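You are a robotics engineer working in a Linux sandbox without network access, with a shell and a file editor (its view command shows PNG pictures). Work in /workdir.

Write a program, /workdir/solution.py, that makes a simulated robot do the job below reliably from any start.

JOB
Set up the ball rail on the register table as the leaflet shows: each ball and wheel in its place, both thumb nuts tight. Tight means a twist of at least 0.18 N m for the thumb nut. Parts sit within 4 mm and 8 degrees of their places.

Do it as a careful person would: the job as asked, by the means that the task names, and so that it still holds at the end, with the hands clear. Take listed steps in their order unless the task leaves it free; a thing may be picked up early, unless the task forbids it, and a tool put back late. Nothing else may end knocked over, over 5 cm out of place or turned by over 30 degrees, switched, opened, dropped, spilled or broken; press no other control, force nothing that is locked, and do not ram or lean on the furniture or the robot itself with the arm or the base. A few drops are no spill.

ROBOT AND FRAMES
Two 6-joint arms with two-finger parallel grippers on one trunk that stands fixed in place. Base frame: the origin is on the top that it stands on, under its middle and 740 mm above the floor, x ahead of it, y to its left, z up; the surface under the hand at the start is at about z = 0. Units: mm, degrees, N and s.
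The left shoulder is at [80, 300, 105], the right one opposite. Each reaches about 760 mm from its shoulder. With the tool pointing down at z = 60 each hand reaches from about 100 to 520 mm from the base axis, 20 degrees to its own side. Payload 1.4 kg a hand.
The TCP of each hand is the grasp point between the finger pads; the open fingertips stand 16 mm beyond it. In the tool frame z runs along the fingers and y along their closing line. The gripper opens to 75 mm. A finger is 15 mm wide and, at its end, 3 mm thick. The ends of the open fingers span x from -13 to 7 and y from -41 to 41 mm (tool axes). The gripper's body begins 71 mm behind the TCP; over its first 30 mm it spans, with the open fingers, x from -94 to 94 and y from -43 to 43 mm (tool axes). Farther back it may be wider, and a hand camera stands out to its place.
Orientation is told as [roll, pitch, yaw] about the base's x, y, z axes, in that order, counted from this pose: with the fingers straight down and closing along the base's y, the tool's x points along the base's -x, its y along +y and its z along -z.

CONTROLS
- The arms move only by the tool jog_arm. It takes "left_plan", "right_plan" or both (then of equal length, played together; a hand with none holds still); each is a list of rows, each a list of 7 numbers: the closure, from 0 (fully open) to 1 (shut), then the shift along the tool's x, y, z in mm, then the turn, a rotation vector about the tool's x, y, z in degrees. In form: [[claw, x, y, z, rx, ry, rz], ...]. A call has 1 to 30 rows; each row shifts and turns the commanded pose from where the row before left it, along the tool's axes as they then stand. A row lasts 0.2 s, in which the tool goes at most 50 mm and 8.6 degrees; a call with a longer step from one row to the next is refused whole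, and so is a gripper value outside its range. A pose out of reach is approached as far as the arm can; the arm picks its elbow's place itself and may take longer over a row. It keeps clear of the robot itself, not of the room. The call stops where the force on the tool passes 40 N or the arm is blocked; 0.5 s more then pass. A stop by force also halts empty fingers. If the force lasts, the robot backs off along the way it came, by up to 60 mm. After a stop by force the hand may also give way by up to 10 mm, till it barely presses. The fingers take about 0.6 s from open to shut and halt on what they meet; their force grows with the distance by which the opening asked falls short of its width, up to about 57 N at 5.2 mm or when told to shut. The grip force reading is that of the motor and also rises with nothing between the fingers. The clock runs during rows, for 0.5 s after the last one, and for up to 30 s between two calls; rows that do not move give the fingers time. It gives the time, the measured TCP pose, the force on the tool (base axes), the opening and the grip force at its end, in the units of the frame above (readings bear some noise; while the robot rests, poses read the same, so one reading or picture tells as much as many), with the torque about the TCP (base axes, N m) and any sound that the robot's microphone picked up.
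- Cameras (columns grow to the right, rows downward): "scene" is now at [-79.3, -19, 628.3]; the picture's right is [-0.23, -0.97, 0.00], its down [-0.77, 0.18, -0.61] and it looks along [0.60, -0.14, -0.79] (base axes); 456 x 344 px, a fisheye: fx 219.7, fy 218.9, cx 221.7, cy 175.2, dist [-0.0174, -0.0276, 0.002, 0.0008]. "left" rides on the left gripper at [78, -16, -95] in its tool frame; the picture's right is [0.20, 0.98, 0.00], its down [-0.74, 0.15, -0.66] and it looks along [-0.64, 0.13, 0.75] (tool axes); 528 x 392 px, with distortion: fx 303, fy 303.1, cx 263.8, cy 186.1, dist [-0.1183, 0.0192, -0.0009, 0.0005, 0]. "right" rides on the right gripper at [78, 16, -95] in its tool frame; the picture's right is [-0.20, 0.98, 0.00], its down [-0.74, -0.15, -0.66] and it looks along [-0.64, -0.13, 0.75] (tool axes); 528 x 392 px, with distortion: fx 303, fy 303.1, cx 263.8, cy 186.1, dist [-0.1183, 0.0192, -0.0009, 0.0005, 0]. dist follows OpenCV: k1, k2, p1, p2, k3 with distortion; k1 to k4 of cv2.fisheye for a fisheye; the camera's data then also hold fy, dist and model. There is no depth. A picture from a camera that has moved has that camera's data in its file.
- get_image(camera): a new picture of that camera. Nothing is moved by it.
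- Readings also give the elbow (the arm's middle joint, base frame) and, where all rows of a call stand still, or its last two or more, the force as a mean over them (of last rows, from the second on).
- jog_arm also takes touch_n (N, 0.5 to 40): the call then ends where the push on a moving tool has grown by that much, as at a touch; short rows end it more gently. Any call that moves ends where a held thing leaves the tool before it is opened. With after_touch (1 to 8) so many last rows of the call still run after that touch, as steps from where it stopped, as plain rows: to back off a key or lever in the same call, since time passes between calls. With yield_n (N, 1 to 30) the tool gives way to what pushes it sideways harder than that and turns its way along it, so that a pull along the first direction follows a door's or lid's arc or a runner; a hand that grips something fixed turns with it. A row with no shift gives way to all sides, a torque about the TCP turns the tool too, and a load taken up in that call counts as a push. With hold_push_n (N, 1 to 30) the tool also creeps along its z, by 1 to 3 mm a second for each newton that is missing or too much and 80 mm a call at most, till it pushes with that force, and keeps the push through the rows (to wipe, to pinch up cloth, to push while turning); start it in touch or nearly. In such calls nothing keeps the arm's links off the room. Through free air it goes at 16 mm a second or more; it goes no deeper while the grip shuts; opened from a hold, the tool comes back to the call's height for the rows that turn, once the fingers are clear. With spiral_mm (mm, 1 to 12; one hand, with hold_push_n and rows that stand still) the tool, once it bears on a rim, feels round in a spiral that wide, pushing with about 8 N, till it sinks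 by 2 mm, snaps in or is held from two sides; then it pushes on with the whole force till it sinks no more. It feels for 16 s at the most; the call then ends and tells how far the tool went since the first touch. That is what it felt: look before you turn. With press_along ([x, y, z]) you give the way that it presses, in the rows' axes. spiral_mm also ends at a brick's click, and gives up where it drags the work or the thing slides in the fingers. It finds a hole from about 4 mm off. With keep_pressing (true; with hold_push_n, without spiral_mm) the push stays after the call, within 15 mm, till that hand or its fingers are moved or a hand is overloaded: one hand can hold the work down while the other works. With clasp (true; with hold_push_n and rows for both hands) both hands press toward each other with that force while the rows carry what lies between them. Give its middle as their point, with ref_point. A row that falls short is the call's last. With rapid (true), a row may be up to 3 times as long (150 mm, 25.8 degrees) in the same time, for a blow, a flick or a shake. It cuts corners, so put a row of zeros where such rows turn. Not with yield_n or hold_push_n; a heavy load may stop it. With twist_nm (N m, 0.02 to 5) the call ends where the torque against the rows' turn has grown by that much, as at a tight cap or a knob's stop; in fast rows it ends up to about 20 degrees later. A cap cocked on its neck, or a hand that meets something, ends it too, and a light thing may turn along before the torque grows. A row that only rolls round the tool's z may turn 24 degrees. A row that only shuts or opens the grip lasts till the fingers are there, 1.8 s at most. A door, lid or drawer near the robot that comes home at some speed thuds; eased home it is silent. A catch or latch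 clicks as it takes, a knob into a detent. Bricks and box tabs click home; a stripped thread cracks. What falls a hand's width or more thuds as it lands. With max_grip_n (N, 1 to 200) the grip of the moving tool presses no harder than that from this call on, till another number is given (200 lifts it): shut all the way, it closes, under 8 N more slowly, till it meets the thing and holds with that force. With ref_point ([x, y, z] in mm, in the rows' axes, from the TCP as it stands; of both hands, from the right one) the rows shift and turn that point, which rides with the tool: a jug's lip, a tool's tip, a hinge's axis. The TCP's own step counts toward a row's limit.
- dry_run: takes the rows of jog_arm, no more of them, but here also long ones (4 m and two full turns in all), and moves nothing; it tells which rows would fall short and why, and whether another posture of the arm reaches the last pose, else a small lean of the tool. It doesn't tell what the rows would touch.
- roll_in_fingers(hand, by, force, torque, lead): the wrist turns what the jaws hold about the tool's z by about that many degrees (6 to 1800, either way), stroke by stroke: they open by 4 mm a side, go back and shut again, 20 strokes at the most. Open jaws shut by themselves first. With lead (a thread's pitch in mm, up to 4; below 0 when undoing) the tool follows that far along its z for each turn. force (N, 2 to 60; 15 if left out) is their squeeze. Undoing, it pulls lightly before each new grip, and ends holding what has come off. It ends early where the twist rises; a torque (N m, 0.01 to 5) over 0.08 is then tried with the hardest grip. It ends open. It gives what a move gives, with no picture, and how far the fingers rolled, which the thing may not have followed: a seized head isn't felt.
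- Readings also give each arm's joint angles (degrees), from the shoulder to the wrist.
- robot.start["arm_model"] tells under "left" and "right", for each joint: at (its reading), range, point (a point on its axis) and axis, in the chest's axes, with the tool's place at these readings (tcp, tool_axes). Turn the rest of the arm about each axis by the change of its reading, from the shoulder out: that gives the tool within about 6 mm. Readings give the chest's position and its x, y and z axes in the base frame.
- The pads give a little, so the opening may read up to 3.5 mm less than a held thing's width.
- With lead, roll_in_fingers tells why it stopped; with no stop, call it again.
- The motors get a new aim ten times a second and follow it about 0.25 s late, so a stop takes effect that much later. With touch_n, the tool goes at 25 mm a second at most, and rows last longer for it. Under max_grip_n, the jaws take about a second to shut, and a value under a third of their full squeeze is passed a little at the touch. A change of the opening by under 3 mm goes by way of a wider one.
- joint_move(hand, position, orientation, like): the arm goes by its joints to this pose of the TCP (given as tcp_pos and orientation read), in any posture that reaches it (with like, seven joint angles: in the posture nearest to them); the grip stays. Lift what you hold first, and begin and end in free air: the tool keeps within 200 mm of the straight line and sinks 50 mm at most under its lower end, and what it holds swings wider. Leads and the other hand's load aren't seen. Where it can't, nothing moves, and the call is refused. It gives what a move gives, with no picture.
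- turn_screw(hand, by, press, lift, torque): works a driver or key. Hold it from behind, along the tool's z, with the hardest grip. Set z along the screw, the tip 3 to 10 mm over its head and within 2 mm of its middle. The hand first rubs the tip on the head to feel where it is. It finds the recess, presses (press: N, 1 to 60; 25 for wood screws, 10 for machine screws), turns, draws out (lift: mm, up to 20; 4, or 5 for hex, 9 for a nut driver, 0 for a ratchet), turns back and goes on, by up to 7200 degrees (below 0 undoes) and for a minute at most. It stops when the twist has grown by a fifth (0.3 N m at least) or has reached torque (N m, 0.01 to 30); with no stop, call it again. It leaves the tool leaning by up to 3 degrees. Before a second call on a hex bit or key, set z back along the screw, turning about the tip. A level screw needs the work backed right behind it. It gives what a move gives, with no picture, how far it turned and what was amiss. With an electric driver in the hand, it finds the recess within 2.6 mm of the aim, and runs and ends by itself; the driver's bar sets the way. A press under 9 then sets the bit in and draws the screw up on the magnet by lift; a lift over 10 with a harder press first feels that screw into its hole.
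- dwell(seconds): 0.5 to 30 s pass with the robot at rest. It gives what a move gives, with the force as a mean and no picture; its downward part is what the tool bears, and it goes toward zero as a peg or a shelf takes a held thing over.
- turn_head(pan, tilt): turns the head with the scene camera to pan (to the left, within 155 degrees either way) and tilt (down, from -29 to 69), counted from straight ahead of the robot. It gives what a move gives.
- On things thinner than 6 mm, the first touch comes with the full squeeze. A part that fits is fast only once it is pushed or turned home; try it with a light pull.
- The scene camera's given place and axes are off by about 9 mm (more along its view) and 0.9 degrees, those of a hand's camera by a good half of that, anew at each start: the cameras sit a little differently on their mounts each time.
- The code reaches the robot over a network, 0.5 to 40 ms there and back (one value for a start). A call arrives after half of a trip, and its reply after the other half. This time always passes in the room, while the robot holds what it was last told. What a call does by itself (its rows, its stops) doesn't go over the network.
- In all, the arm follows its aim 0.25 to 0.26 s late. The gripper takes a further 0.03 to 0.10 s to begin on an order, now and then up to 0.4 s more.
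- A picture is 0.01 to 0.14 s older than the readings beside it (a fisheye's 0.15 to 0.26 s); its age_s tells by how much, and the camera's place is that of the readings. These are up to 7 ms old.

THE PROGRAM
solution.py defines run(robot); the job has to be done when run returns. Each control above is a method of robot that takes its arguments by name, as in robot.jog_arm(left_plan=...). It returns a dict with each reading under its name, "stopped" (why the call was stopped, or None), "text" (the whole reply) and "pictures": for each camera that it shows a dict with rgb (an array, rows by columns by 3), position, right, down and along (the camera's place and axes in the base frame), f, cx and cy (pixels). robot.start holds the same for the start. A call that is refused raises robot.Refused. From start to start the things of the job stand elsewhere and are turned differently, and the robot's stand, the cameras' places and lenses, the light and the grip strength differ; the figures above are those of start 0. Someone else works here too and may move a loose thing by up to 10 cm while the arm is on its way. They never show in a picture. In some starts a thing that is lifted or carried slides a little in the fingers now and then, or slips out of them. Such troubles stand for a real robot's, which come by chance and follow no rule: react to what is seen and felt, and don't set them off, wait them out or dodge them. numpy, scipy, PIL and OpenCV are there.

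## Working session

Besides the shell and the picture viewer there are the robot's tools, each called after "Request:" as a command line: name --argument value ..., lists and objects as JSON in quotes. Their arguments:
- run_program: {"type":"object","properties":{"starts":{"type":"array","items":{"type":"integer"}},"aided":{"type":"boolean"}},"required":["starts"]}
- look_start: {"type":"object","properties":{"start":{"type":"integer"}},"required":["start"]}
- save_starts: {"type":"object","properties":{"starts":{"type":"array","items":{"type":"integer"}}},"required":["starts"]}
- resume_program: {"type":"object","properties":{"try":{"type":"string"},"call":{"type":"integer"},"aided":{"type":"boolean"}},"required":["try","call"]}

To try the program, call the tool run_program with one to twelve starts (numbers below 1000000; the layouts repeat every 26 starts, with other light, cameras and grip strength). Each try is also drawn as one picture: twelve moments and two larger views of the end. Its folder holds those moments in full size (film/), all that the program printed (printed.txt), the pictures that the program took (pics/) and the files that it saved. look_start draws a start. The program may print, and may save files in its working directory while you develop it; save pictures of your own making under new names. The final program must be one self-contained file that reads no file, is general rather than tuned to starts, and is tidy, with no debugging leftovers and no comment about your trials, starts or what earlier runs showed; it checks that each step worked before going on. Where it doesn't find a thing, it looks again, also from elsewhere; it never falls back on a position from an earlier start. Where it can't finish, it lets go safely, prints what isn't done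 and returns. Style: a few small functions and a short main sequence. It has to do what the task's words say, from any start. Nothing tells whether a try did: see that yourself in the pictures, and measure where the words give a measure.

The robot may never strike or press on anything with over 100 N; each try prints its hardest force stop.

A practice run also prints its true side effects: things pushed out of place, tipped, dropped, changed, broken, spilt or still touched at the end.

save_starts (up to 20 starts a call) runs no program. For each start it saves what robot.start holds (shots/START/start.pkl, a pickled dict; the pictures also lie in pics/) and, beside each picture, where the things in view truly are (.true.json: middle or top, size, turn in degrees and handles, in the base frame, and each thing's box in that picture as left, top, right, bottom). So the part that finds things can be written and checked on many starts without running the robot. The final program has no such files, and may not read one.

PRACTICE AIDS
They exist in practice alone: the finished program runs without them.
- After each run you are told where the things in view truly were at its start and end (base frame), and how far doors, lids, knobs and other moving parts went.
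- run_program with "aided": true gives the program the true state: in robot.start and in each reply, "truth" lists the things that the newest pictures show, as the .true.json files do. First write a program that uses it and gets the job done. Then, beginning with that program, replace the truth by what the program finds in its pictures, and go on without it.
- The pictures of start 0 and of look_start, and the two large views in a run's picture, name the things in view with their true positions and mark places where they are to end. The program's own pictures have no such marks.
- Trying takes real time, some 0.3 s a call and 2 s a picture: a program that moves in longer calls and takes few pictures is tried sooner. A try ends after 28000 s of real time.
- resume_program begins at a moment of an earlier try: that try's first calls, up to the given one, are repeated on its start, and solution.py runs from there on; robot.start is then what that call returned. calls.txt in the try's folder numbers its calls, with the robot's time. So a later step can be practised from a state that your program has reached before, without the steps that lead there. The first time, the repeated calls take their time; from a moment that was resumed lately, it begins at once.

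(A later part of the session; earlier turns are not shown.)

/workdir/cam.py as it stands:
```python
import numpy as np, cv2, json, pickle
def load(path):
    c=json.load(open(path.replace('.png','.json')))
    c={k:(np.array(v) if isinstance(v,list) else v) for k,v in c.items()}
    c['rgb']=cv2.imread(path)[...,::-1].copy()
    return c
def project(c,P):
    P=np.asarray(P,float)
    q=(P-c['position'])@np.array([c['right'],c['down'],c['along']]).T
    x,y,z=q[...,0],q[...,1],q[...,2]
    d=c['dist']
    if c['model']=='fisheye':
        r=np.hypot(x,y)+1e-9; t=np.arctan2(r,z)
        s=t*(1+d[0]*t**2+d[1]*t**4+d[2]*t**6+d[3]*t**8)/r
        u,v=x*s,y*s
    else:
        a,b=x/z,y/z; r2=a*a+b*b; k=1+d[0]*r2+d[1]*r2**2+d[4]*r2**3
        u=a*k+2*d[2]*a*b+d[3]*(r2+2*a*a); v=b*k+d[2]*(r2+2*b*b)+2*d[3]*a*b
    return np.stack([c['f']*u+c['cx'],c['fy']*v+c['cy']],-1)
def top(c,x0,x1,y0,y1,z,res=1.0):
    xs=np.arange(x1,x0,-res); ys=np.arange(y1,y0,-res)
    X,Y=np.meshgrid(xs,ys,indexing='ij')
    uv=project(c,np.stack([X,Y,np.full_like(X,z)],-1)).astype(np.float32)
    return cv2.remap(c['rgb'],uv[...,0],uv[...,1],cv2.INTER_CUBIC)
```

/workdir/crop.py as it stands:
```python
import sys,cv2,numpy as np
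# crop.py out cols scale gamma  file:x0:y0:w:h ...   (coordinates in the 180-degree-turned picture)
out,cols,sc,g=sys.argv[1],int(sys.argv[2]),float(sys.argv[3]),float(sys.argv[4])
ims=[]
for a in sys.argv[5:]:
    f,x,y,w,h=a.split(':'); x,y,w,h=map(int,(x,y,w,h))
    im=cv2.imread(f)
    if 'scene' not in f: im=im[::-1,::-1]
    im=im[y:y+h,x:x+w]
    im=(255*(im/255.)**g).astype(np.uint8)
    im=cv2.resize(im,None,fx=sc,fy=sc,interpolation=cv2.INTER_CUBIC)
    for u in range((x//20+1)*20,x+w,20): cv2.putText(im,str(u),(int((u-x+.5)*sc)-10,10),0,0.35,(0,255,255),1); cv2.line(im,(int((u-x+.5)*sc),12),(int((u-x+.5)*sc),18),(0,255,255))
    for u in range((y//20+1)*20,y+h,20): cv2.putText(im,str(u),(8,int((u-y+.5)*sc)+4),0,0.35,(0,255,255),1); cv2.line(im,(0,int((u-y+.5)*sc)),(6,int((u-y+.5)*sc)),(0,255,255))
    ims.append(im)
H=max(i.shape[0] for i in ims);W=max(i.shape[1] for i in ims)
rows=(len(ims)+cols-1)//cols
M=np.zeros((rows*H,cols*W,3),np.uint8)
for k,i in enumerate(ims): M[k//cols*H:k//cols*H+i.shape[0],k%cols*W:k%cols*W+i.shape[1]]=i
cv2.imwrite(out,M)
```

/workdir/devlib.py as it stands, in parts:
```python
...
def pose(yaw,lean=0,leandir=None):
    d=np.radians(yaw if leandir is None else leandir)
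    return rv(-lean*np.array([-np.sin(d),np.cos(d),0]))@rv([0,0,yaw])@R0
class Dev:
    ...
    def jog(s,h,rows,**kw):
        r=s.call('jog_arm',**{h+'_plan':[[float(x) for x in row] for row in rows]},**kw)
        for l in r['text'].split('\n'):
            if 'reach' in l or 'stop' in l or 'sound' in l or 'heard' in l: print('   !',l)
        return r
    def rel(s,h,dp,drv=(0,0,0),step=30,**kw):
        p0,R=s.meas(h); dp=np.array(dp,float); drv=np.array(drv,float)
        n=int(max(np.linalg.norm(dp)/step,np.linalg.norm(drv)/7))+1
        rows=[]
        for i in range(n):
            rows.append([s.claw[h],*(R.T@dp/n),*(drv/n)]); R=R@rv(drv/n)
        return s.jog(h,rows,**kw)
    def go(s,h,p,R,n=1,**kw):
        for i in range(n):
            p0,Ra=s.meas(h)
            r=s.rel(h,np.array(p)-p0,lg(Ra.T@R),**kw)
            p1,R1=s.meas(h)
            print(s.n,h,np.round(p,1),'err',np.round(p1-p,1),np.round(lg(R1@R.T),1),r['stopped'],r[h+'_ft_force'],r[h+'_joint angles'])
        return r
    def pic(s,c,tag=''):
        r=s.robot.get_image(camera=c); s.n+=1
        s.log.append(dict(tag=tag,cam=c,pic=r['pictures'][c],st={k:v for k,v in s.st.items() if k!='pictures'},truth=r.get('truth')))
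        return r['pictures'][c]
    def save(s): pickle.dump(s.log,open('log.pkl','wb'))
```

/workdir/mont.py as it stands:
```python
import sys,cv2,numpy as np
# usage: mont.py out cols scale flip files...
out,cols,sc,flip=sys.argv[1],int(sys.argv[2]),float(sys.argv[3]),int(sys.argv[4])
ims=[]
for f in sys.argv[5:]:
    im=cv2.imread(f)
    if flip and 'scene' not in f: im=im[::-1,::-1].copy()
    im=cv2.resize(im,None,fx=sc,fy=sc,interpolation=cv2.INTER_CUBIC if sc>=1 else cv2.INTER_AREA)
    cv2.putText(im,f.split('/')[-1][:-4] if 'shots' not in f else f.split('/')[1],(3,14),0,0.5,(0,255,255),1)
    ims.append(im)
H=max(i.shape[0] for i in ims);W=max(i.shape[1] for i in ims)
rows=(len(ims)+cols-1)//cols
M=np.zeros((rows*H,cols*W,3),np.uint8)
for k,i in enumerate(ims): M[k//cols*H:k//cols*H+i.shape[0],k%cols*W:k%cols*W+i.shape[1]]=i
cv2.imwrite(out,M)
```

View /workdir/v/m.png

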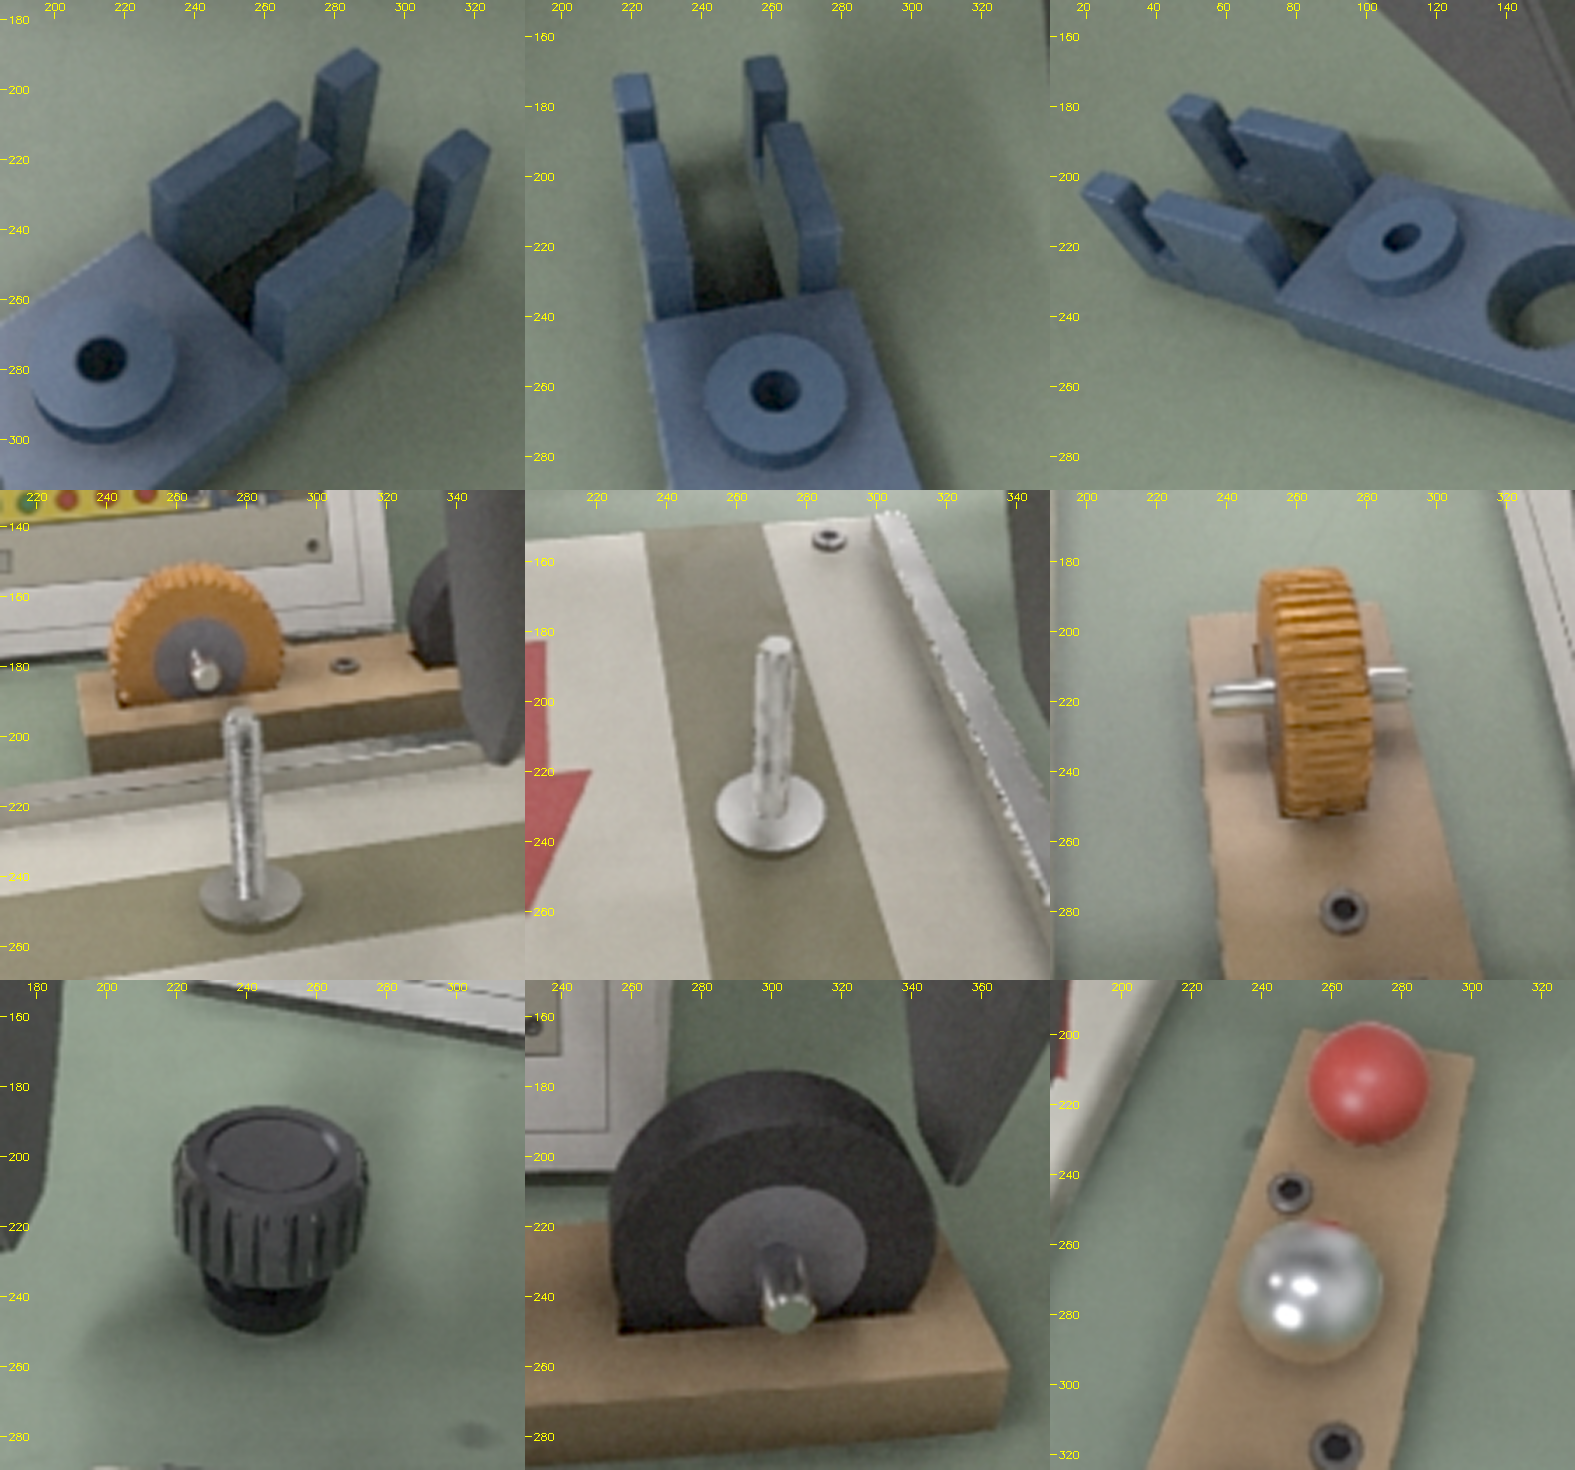

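```bash
cd /workdir && cat > ba0.py <<'EOF'
from cam import *
from scipy.optimize import least_squares
from scipy.spatial.transform import Rotation as Rot
np.set_printoptions(suppress=True,precision=2,linewidth=200)
O={
'026_right':dict(bRB=(381,235),bRF=(428,331),sR=(282,283),tR=(283,254),wB=(311,181),n2=(17,201)),
'029_right':dict(bLF=(7,160),aT=(56,196),sL=(84,163),sR=(286,302),tR=(289,270),bRB=(423,337),wB=(402,235),n2=(174,116)),
'033_right':dict(bLF=(197,87),bLB=(254,85),sL=(240,117),tL=(238,88),aT=(203,127),sR=(274,315),tR=(278,286),r1=(98,315),wB=(445,360),n1=(303,77),n2=(329,112)),
'036_right':dict(bLF=(193,58),bLB=(256,56),sL=(239,82),tL=(240,52),aT=(199,95),sR=(279,283),tR=(283,244),r1=(70,283),stR=(48,369),wB=(483,337),n1=(308,49)),
'039_right':dict(bLF=(196,124),bLB=(269,120),sL=(252,172),tL=(252,137),aT=(204,190),n1=(329,110)),
'046_right':dict(bLF=(191,162),bLB=(286,154),sL=(270,231),tL=(271,184),aT=(200,261),rL=(85,238),stL=(100,191),n2=(442,215)),
'050_right':dict(bRB=(444,217),bRF=(504,306),sR=(358,262),tR=(370,231),n2=(67,183),sL=(8,303)),
'053_right':dict(bRB=(384,209),bRF=(451,273),sR=(281,245),tR=(279,195),wB=(308,179),n2=(21,204)),
'060_right':dict(sR=(109,231),tR=(90,194),bRB=(142,366),wB=(273,280),n1=(226,39),n2=(239,66),bLB=(178,48)),
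'063_right':dict(r1=(152,275),stR=(185,329),bRF=(326,337),bRB=(402,265),sR=(291,210),tR=(296,177),wB=(410,191),n1=(197,55),n2=(238,73)),
'087_left':dict(sL=(247,294),tL=(245,269),aT=(311,291),rL=(416,342),sR=(300,114),tR=(302,88),bRB=(289,82),bRF=(345,89),n2=(117,240)),
'094_left':dict(bLB=(208,199),bLF=(162,295),sL=(321,253),tL=(329,216),aT=(338,325),n1=(238,134)),
'097_left':dict(bLB=(89,187),bLF=(143,249),sL=(203,149),tL=(197,112),aT=(252,168),gL=(193,331),stL=(255,276),rL=(305,230),n2=(56,138),sR=(357,65)),
'101_left':dict(bLB=(15,272),bLF=(125,306),gL=(231,353),stL=(254,273),rL=(270,214),n2=(25,145))}
K=dict(gL=(147,167,16),stL=(147,125,16),rL=(147,83,16),r1=(147,-144,16),stR=(147,-186,16),n1=(349,155,26),n2=(358,62,26))
U=dict(bLF=(200,155,10),bLB=(285,155,10),bRF=(200,-235,10),bRB=(285,-235,10),sL=(250,74,10),sR=(250,-154,10),tL=(250,74,45),tR=(250,-154,45),aT=(210,70,10),wB=(353,-201,12))
C={k:load(f'runs/004_start0/pics/{k}.png') for k in O}
def moved(c,d):
    R=Rot.from_rotvec(d[3:],degrees=True).as_matrix(); c=dict(c)
    c['position']=c['position']+d[:3]
    for k in ('right','down','along'): c[k]=R@c[k]
    return c
def res(x):
    P=dict(K); P.update(zip(U,x[:3*len(U)].reshape(-1,3))); D=x[3*len(U):].reshape(-1,6); r=[]
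    for (k,o),d in zip(O.items(),D):
        r.append((project(moved(C[k],d),[P[n] for n in o])-(np.array([527,391])-np.array(list(o.values())))).ravel())
    return np.concatenate(r)
s=least_squares(res,np.r_[np.ravel(list(U.values())),np.zeros(6*len(O))],loss='soft_l1')
print(np.std(s.fun))
for n,p in zip(U,s.x[:3*len(U)].reshape(-1,3)): print(n,p)
D=s.x[3*len(U):].reshape(-1,6)
for k,d in zip(O,D): print(k,d)
M={k:moved(C[k],d) for k,d in zip(O,D)}
pickle.dump(M,open('ba0.pkl','wb'))
EOF
python3 ba0.py
```

```text
6.8544086526282495
bLF [207.74 157.51  12.91]
bLB [283.63 157.65  14.23]
bRF [ 206.8  -237.33   15.83]
bRB [ 282.33 -236.98   17.39]
sL [254.81  74.55  16.18]
sR [ 254.6  -154.65   17.38]
tL [254.22  75.19  49.69]
tR [ 253.91 -153.72   50.85]
aT [214.07  60.6   12.  ]
wB [ 351.39 -199.41   18.91]
026_right [-20.76   5.48  -9.83  -0.11  -4.03   3.37]
029_right [-15.47   1.72 -11.3    0.36  -4.15   2.51]
033_right [-9.58  0.77 -8.49  1.04 -3.92  2.95]
036_right [-7.2   0.32 -7.17  1.1  -3.72  3.14]
039_right [-10.52  -2.12 -10.64   1.66  -3.51   2.48]
046_right [ -7.08  -0.46 -13.19   1.91  -2.89   2.46]
050_right [-19.09   7.09 -11.15  -0.38  -3.6    3.28]
053_right [-13.31   7.07 -11.55  -0.85  -3.19   2.54]
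060_right [-6.17 -1.07 -3.41  0.44 -3.72  2.91]
063_right [-11.87   0.89 -11.89   0.61  -4.35   2.97]
087_left [-11.43   1.58  -5.61  -1.75  -1.26   1.85]
094_left [ -3.6  -10.14  -6.89   0.66  -1.84   1.75]
097_left [-10.29  -4.36  -7.63  -1.04  -1.76   1.8 ]
101_left [-12.36  -1.02  -8.38  -1.45  -1.53   1.72]
```

```bash
cd /workdir && cat >> ba0.py <<'EOF'
i=0
for k,o in O.items():
    for n in o:
        e=s.fun[i:i+2]; i+=2
        if np.abs(e).max()>1.5: print(k,n,e)
EOF
python3 ba0.py | tail -n +26
```

```text
029_right sL [-1.65 -0.82]
029_right sR [0.39 2.82]
029_right n2 [1.52 0.38]
033_right n2 [-1.82 -0.85]
036_right bLF [-1.87  0.21]
036_right sL [ 0.21 -1.92]
036_right tL [1.53 0.56]
097_left n2 [-90.3   45.04]
```

```bash
cd /workdir && sed -i "s/rL=(305,230),n2=(56,138)/rL=(305,230),n1=(56,138)/" ba0.py && python3 ba0.py | head -26 && python3 -c "
from cam import *
M=pickle.load(open('ba0.pkl','rb'))
ims=[]
def grid(im,x1,y1,res):
    im=im[...,::-1].copy()
    for y in range(-300,200,20):
        u=int((y1-y)/res)
        if 0<u<im.shape[1]: cv2.line(im,(u,0),(u,8),(0,255,255)); cv2.putText(im,str(y),(u-12,20),0,.35,(0,255,255))
    for x in range(100,400,20):
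        u=int((x1-x)/res)
        if 0<u<im.shape[0]: cv2.line(im,(0,u),(8,u),(0,255,255)); cv2.putText(im,str(x),(10,u+4),0,.35,(0,255,255))
    return im
a=[grid(top(M[k],120,310,-20,200,14,0.3),310,200,0.3) for k in ('094_left','097_left')]
b=[grid(top(M[k],190,380,-280,-60,14,0.3),380,-60,0.3) for k in ('026_right','063_right')]
cv2.imwrite('v/m.png',np.vstack([np.hstack(a),np.hstack(b)]))
"
```

```text
0.5541083142062836
bLF [207.75 157.7   12.91]
bLB [283.68 157.95  14.13]
bRF [ 207.09 -237.09   14.56]
bRB [ 282.81 -236.82   16.25]
sL [254.89  74.81  15.97]
sR [ 254.91 -154.2    16.46]
tL [254.26  75.36  49.58]
tR [ 254.18 -153.29   50.04]
aT [214.09  60.82  11.85]
wB [ 352.05 -199.21   17.99]
026_right [-20.87   5.96 -10.68  -0.08  -4.14   3.32]
029_right [-15.59   1.92 -11.71   0.4   -4.19   2.5 ]
033_right [-9.31  0.77 -8.48  1.05 -3.87  2.96]
036_right [-6.93  0.26 -7.25  1.13 -3.64  3.15]
039_right [-10.39  -2.15 -10.83   1.71  -3.47   2.48]
046_right [ -7.05  -0.51 -13.27   1.95  -2.89   2.46]
050_right [-19.19   7.49 -12.03  -0.33  -3.72   3.25]
053_right [-13.32   7.65 -12.45  -0.75  -3.27   2.44]
060_right [-5.14 -1.26 -4.04  0.53 -3.61  3.01]
063_right [-11.87   0.83 -12.41   0.7   -4.34   2.94]
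087_left [-11.66   1.08  -5.37  -1.54  -1.31   1.9 ]
094_left [-3.57 -9.92 -6.96  0.68 -1.83  1.71]
097_left [-9.93 -5.14 -6.32 -0.75 -1.43  2.01]
101_left [-12.28  -0.89  -8.15  -1.45  -1.46   1.75]
029_right sL [-1.74 -0.87]
```

View /workdir/v/m.png

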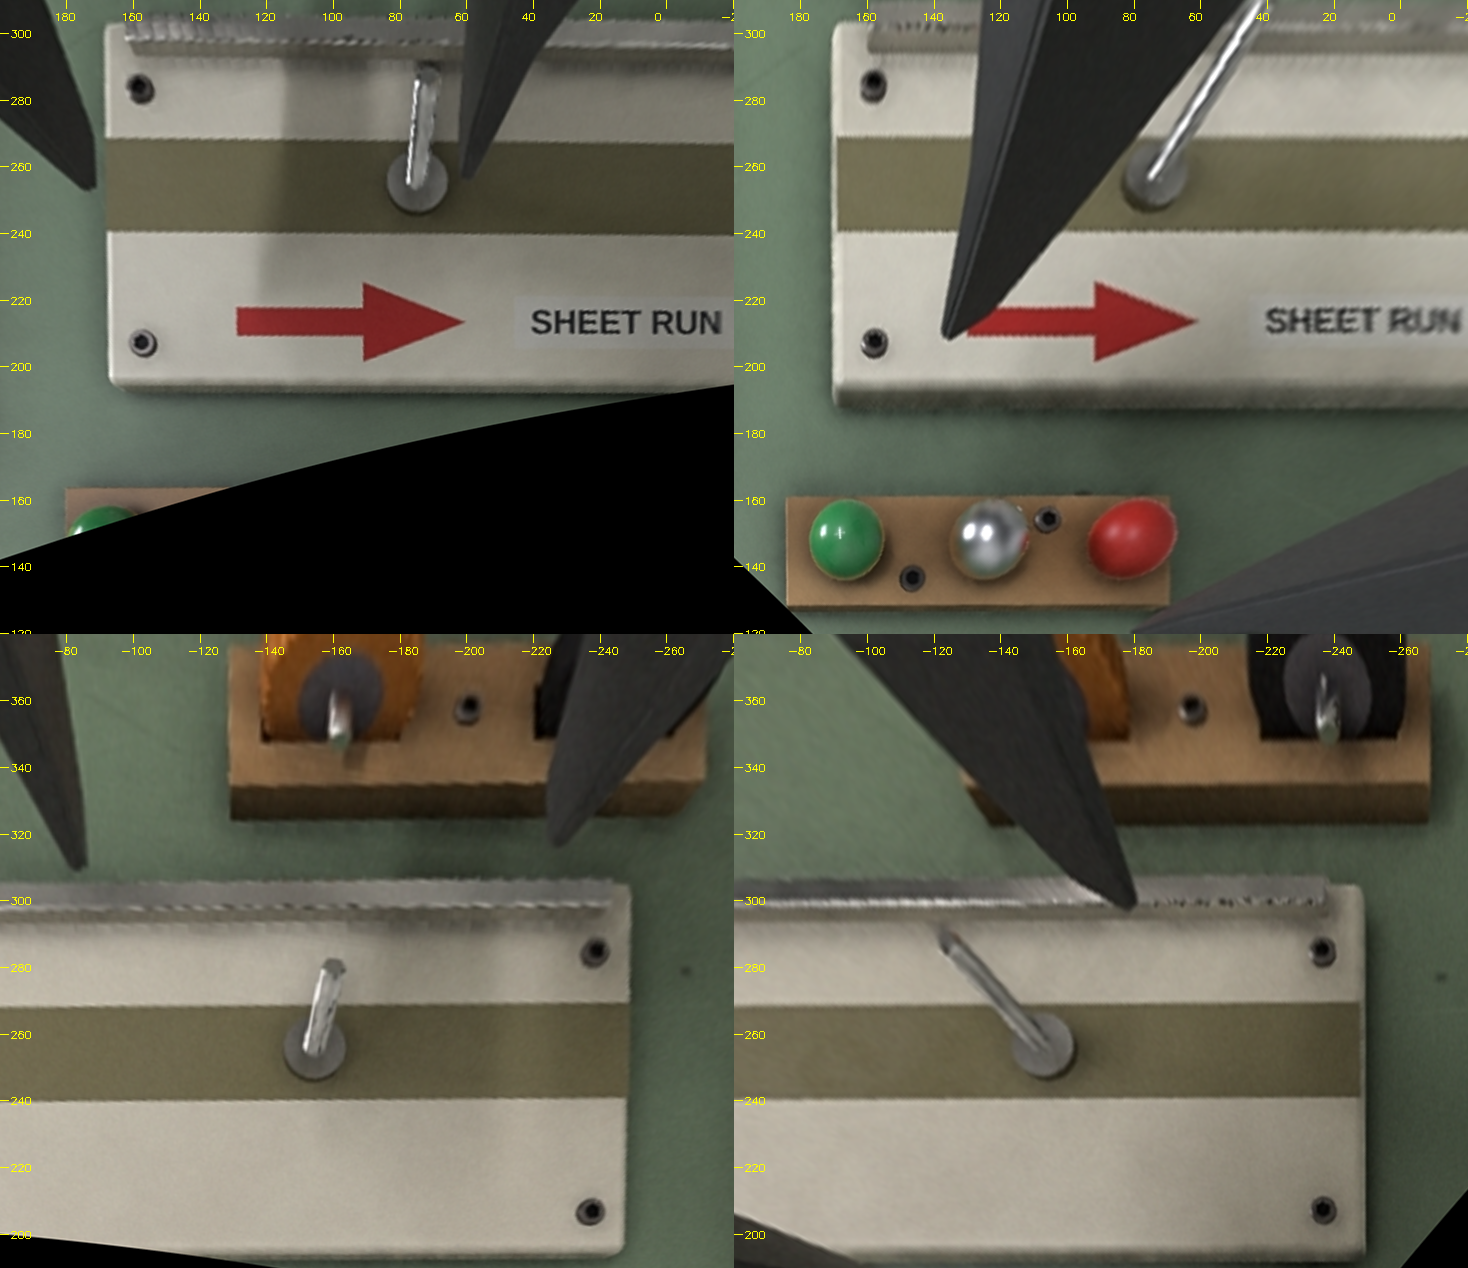

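```bash
cd /workdir && cat > solution.py <<'EOF'
import sys; sys.path.insert(0,'/workdir')
from devlib import *
def run(robot):
    t0=time.time()
    d=Dev(robot)
    try:
        for h,s in (('left',1),('right',-1)):
            d.go(h,[300,s*330,110],pose(0),1)
            d.go(h,[330,s*420,110],pose(0),1)
            for c in (0,0.3,0.55,0.7,0.85,1.0,0):
                d.claw[h]=c; d.jog(h,[[c,0,0,0,0,0,0]]); d.pic(h,f'claw{c}'); print(c,d.st[h+'_width'],d.st[h+'_grip_force'])
            d.go(h,[300,s*300,110],pose(0),1)
        # each hand looks at the other
        d.go('right',[260,-100,110],pose(90),2); d.claw['right']=0.5
        d.go('left',[260,90,100],pose(-90,25),2); d.pic('left','other')
        d.go('right',[260,-100,110],pose(45),2); d.pic('left','other')
        d.go('right',[260,-100,110],pose(0),2); d.pic('left','other')
        d.claw['right']=0
        d.go('left',[260,250,100],pose(-60),1)
        # roll about the tool's axis over the table
        for yaw in (-30,0,30,60,90,120,140,90,30):
            d.go('right',[255,-140,120],pose(yaw),1); d.pic('right','roll')
        # small steps
        d.go('right',[255,-40,80],pose(90),2); d.pic('right','step')
        for dp in [(0.5,0,0)]*4+[(-0.5,0,0)]*4+[(0,0.5,0)]*4+[(0,-0.5,0)]*4+[(0,0,0)]*3+[(0,0,-2)]*3+[(0,0,2)]*3:
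            d.rel('right',dp); print(dp,d.st['right_tcp_pos'],d.st['right_orientation'],d.st['right_ft_force'],d.st['time']); d.pic('right','step')
    finally:
        d.save(); print('real',time.time()-t0)
EOF
```

```text
(no output)
```

Request:
run_program --starts '[1]'

```text
start 1: the program ran to its end; ended at 73 s after 117 calls; force stops 0; side effects: none; picture: runs/005_start1/film.png
truly, at the start (base frame, mm): ball rail middle [312.0, -358.0, 13.0], turned 1.0 degrees; keeper bar middle [265.0, 291.0, 3.0], turned 8.0 degrees; steel ball middle [147.0, -186.0, 16.0], turned -90.0 degrees; glass ball middle [147.0, -270.0, 16.0], turned -90.0 degrees; plastic ball middle [147.0, -228.0, 16.0], turned -90.0 degrees; rubber wheel middle [353.0, -241.0, 22.0], turned -90.0 degrees; brush wheel middle [353.0, -161.0, 22.0], turned -90.0 degrees; thumb nut middle [364.0, 140.0, 13.0], turned 162.0 degrees; thumb nut middle [361.0, 78.0, 13.0], turned -171.0 degrees; orange ink can middle [595.0, 285.0, 46.0], turned -80.0 degrees; colour strip middle [220.0, 375.0, 14.0], turned 0.0 degrees; post nut middle [345.0, 485.0, 12.0], turned -180.0 degrees; green ink can middle [585.0, 420.0, 46.0], turned -87.0 degrees; colour strip middle [220.0, 450.0, 14.0], turned 0.0 degrees; leaflet middle [521.0, -22.0, 133.0], turned -97.0 degrees; colour strip middle [220.0, 525.0, 14.0], turned 0.0 degrees
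truly, at the end (base frame, mm): ball rail middle [312.0, -358.0, 13.0], turned 1.0 degrees; keeper bar middle [265.0, 291.0, 3.0], turned 8.0 degrees; steel ball middle [147.0, -186.0, 16.0], turned -90.0 degrees; steel ball middle [147.0, 125.0, 16.0], turned -90.0 degrees; glass ball middle [147.0, -270.0, 16.0], turned -90.0 degrees; plastic ball middle [147.0, 83.0, 16.0], turned -90.0 degrees; plastic ball middle [147.0, -228.0, 16.0], turned -90.0 degrees; rubber wheel middle [353.0, -241.0, 22.0], turned -90.0 degrees; brush wheel middle [353.0, -161.0, 22.0], turned -90.0 degrees; thumb nut middle [364.0, 140.0, 13.0], turned 162.0 degrees; thumb nut middle [361.0, 78.0, 13.0], turned -171.0 degrees; colour strip middle [220.0, 375.0, 14.0], turned 0.0 degrees; colour strip middle [220.0, 450.0, 14.0], turned 0.0 degrees; leaflet middle [521.0, -22.0, 133.0], turned -97.0 degrees; colour strip middle [220.0, 525.0, 14.0], turned 0.0 degrees; post nut middle [345.0, 550.0, 12.0], turned -180.0 degrees
90.2, -71.3]
59 right [ 255 -140  120] err [ 0.4  0.6 -0.2] [ 0.1 -0.1  0.2] None [0.3, 1.6, 1.7] [49.4, -5.3, 0.0, 110.8, 74.3, 90.0, -90.8]
61 right [ 255 -140  120] err [-2.2 -0.7 -1.4] [ 0.  -0.1  0.3] None [-2.2, -3.7, -2.4] [46.7, 1.7, 0.0, 104.4, 73.9, 90.1, -43.7]
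63 right [ 255 -140  120] err [-0.6 -0.6  0.4] [-0.2 -0.1  0. ] None [-0.7, -0.6, 0.9] [38.0, 5.0, 0.0, 100.4, 74.6, 90.2, 8.0]
65 right [255 -40  80] err [1.7 0.1 1.8] [ 0.   0.4 -0.4] None [-1.1, -3.6, -1.0] [56.9, 20.5, 0.0, 90.1, 69.6, 89.7, -32.6]
66 right [255 -40  80] err [-0.5  1.1 -0.9] [ 0.   0.1 -0.1] None [0.6, 0.8, 0.2] [57.4, 20.4, 0.0, 90.9, 68.7, 89.9, -32.5]
(0.5, 0, 0) [254.7, -39.0, 78.3] [0.1, -0.1, 89.9] [0.8, 1.5, 0.4] 55.4
(0.5, 0, 0) [254.7, -39.1, 78.3] [0.1, -0.1, 89.9] [0.6, 0.9, -0.6] 56.1
(0.5, 0, 0) [254.9, -40.1, 78.1] [0.1, 0.0, 89.9] [0.5, 0.9, 0.2] 56.8
(0.5, 0, 0) [254.9, -40.1, 78.1] [0.1, 0.0, 89.9] [0.8, 1.3, 0.4] 57.6
(-0.5, 0, 0) [254.7, -39.0, 77.9] [0.1, -0.1, 89.9] [1.1, 0.7, -0.6] 58.3
(-0.5, 0, 0) [254.7, -39.0, 78.0] [0.1, -0.1, 89.9] [0.0, 1.1, -0.2] 59.1
(-0.5, 0, 0) [254.7, -39.2, 78.0] [0.1, -0.1, 89.9] [0.3, 0.9, -1.3] 59.8
(-0.5, 0, 0) [254.1, -39.6, 78.2] [0.1, -0.1, 90.0] [0.5, 1.8, 0.2] 60.5
(0, 0.5, 0) [254.4, -39.8, 78.1] [0.1, -0.1, 89.9] [1.3, 0.5, -0.3] 61.3
(0, 0.5, 0) [254.3, -39.2, 78.5] [0.0, -0.2, 90.0] [0.7, -1.0, 0.1] 62.0
(0, 0.5, 0) [254.8, -38.7, 79.3] [0.0, -0.3, 89.9] [-0.7, -1.4, -0.5] 62.8
(0, 0.5, 0) [254.5, -38.4, 79.3] [0.0, -0.3, 90.0] [-0.5, -0.9, -0.6] 63.5
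(0, -0.5, 0) [254.8, -38.5, 79.4] [0.0, -0.3, 90.0] [-0.5, -0.2, 0.8] 64.2
(0, -0.5, 0) [254.7, -38.5, 79.3] [0.0, -0.3, 90.0] [0.0, -0.9, -0.2] 64.9
(0, -0.5, 0) [254.7, -38.5, 79.3] [0.0, -0.3, 90.0] [-0.2, -0.1, -0.4] 65.7
(0, -0.5, 0) [254.7, -38.4, 79.3] [0.0, -0.3, 90.0] [-0.2, -0.9, 0.0] 66.4
(0, 0, 0) [254.7, -38.4, 79.3] [0.0, -0.3, 90.0] [0.0, -0.4, -0.1] 67.2
(0, 0, 0) [254.7, -38.4, 79.3] [0.0, -0.3, 90.0] [-0.2, -0.4, -1.0] 67.9
(0, 0, 0) [254.7, -38.4, 79.3] [0.0, -0.3, 90.0] [0.3, -0.3, 0.0] 68.6
(0, 0, -2) [254.5, -39.1, 77.8] [0.0, -0.2, 89.9] [0.3, -0.3, 0.4] 69.4
(0, 0, -2) [254.5, -39.1, 76.1] [0.0, -0.2, 89.9] [0.1, 0.1, 1.2] 70.1
(0, 0, -2) [255.7, -39.5, 73.9] [-0.1, -0.3, 89.8] [0.7, 2.5, 2.0] 70.8
(0, 0, 2) [254.5, -39.2, 74.1] [0.0, -0.3, 90.0] [-1.3, 0.5, 0.3] 71.6
(0, 0, 2) [254.0, -39.6, 74.8] [0.0, -0.1, 90.0] [-0.1, -1.2, -1.0] 72.3
(0, 0, 2) [253.7, -40.0, 76.3] [0.1, 0.0, 90.0] [0.0, -0.5, -0.7] 73.0
real 133.53550243377686
```

```bash
cd /workdir; head -32 runs/005*/printed.txt | cut -c1-150; P=runs/005_start1/pics; F=($(ls $P/*right.png | tail -n +2)); L=($(ls $P/*left.png | tail -n +2)); python3 mont.py v/m0.png 3 1 1 ${L[0]} ${L[2]} ${L[5]} ${F[0]} ${F[2]} ${F[5]} ${L[@]:7:3}
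```

```text
1 left [300 330 110] err [ 0.7  0.5 -1. ] [0.1 0.4 0.1] None [5.0, 0.4, 1.8] [-6.0, 3.6, 0.0, 104.6, 72.2, 90.2, -5.9]
2 left [330 420 110] err [-0.4 -3.3  1.4] [ 0.1 -0.2  0.1] None [-5.1, -2.0, -2.3] [-20.4, 13.5, 0.0, 92.5, 73.8, 90.0, -20.4]
0 75.0 0.1
0.3 53.1 0.1
0.55 33.9 0.1
0.7 23.1 0.1
0.85 11.1 0.0
1.0 0.0 42.7
0 74.7 0.0
17 left [300 300 110] err [-2.3  2.5 -0.7] [-0.4  0.2  0. ] None [1.7, -0.4, 1.0] [-0.7, 2.4, 0.0, 105.8, 72.0, 89.6, -0.8]
18 right [ 300 -330  110] err [1.2 1.9 0.9] [ 0.1  0.3 -0. ] None [2.1, 0.1, 1.0] [-5.7, 3.5, 0.0, 104.3, 72.5, 90.0, -5.7]
19 right [ 330 -420  110] err [-2.1  0.   1.4] [-0.4 -0.3 -0. ] None [-4.2, 1.8, -1.7] [-20.9, 13.2, 0.0, 92.9, 73.5, 90.2, -20.9]
0 75.0 0.1
0.3 53.1 0.0
0.55 33.9 0.2
0.7 23.1 0.0
0.85 11.1 0.0
1.0 0.0 42.6
0 75.0 0.2
34 right [ 300 -300  110] err [ 2.6 -2.1 -2.1] [ 0.2  0.1 -0. ] None [2.2, 0.3, 1.1] [-0.6, 3.4, 0.0, 105.0, 71.7, 89.8, -0.6]
35 right [ 260 -100  110] err [-3.6 -1.9  0.3] [ 0.2 -0.2 -0.4] None [-0.1, -2.7, -0.8] [50.9, 8.5, 0.0, 98.8, 72.4, 90.0, -38.7]
36 right [ 260 -100  110] err [0.6 0.6 0.8] [-0.2  0.2 -0.1] None [-1.0, -2.0, -2.0] [50.6, 9.9, 0.0, 97.1, 73.2, 90.0, -39.3]
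37 left [260  90 100] err [2.2 3.  0.1] [ 0.4 -0.2  0.1] None [-1.8, 1.1, -1.8] [41.4, -5.1, 0.0, 115.1, 53.0, 71.9, -45.8]
38 left [260  90 100] err [ 0.9 -0.8  0.7] [-0.2  0.  -0.1] None [-0.5, 0.5, -0.8] [41.8, -5.0, 0.0, 115.0, 52.7, 71.4, -45.5]
40 right [ 260 -100  110] err [-0.9  0.3 -0.5] [0.  0.  0.5] None [-0.5, -0.4, -0.8] [45.2, 11.9, 0.0, 95.0, 73.1, 90.0, -0.3]
41 right [ 260 -100  110] err [ 1.1 -0.5  0.2] [ 0.   0.  -0.1] None [-1.0, -0.4, 0.8] [44.8, 12.1, 0.0, 94.6, 73.3, 90.0, -0.1]
43 right [ 260 -100  110] err [ 0.9  0.8 -1.6] [-0.2  0.2 -0.2] None [0.7, 1.0, 1.0] [39.4, 10.1, 0.0, 97.4, 72.8, 90.0, 39.6]
44 right [ 260 -100  110] err [-0.3  0.8  0.4] [-0.1 -0.1  0.1] None [4.4, 3.3, 1.0] [39.6, 9.6, 0.0, 97.5, 72.9, 90.2, 39.5]
46 left [260 250 100] err [-1.2 -2.4  0.5] [-0.3 -0.3 -0.4] None [-0.2, 1.2, 1.6] [22.3, -7.4, 0.0, 117.1, 70.0, 89.9, -38.1]
47 right [ 255 -140  120] err [ 0.8 -0.2 -0.2] [ 0.2 -0.2  0.2] None [3.9, 4.1, 2.2] [30.5, -0.3, 0.0, 106.1, 73.9, 90.0, 60.3]
49 right [ 255 -140  120] err [-1.5 -2.1  1. ] [ 0.2 -0.2 -0.7] None [0.1, -1.1, 0.6] [33.5, 2.6, 0.0, 102.8, 74.3, 90.0, 34.2]
51 right [ 255 -140  120] err [0.  1.  0.5] [-0.1  0.3 -0. ] None [-0.2, -0.9, -1.2] [38.1, 5.5, 0.0, 99.8, 74.9, 89.9, 8.0]
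```

View /workdir/v/m0.png

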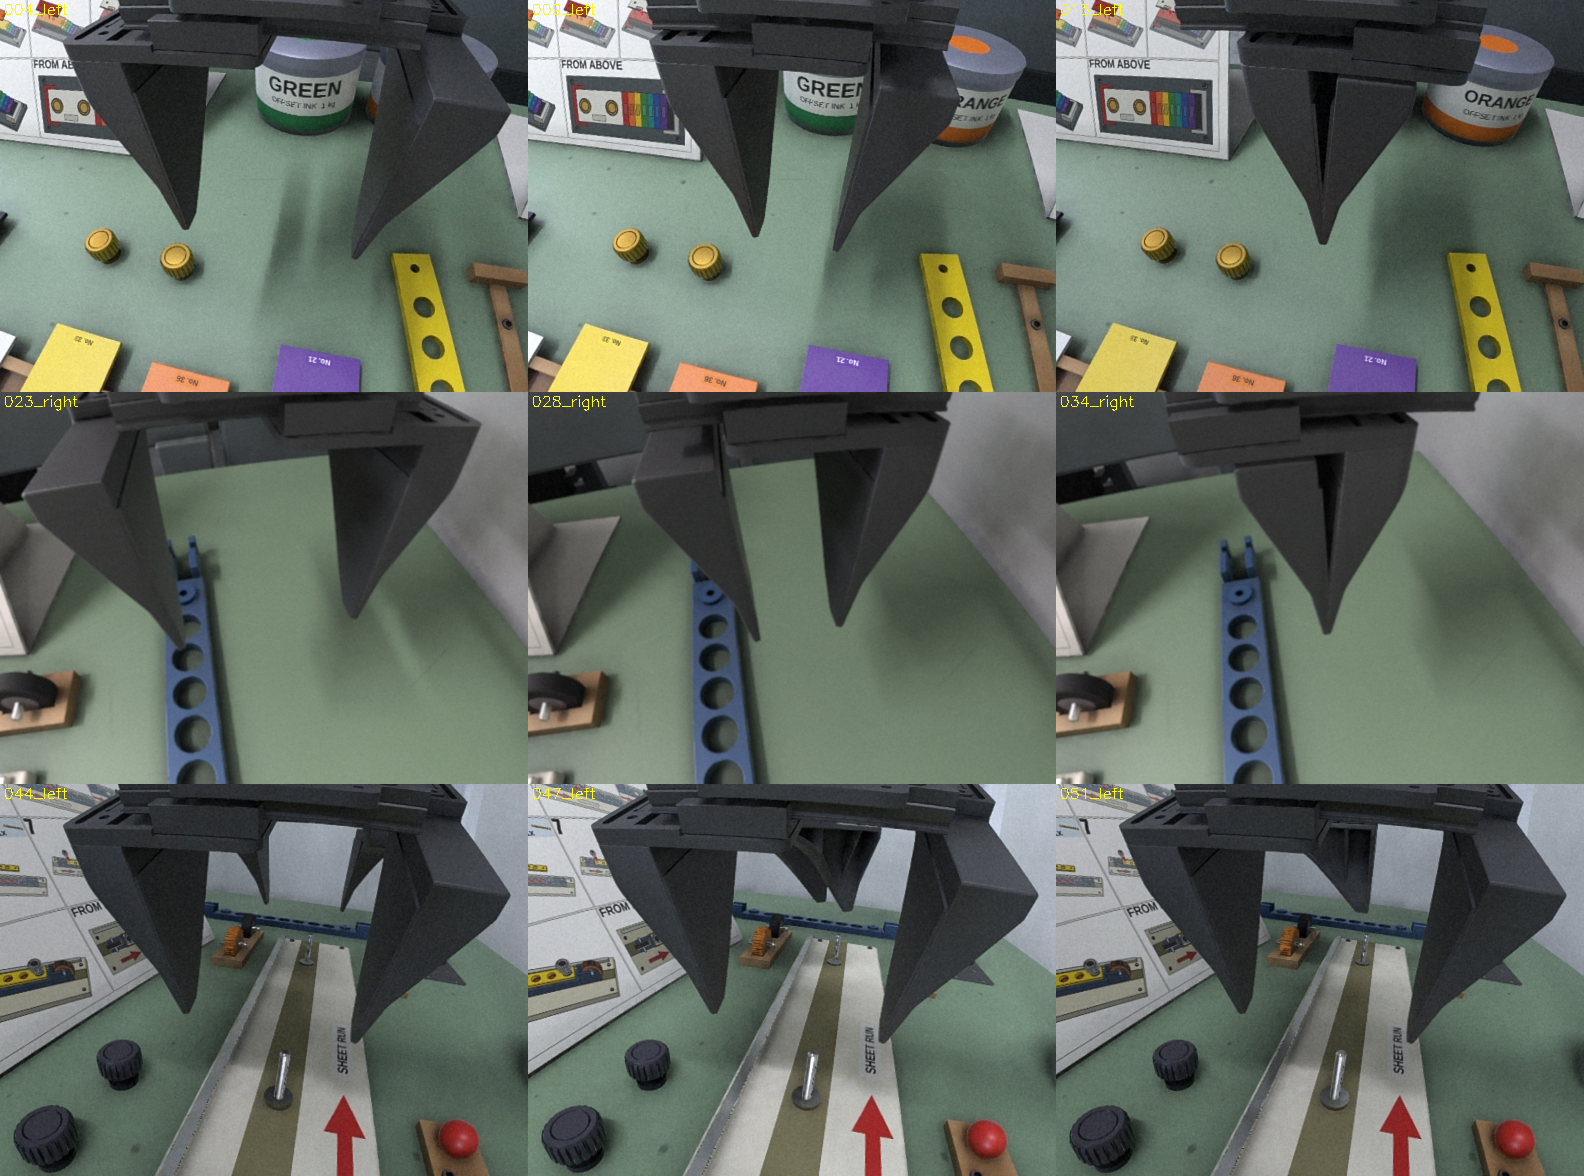

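```bash
cd /workdir && P=runs/005_start1/pics; python3 crop.py v/m.png 3 3.2 0.5 $P/044_left.png:225:10:160:150 $P/047_left.png:225:10:160:150 $P/051_left.png:225:10:160:150 $P/004_left.png:80:100:160:150 $P/004_left.png:330:120:160:150 $P/015_left.png:190:110:160:150 $P/023_right.png:60:120:160:150 $P/023_right.png:290:90:160:150 $P/034_right.png:190:110:160:150 || ls $P
```

```text
(no output)
```

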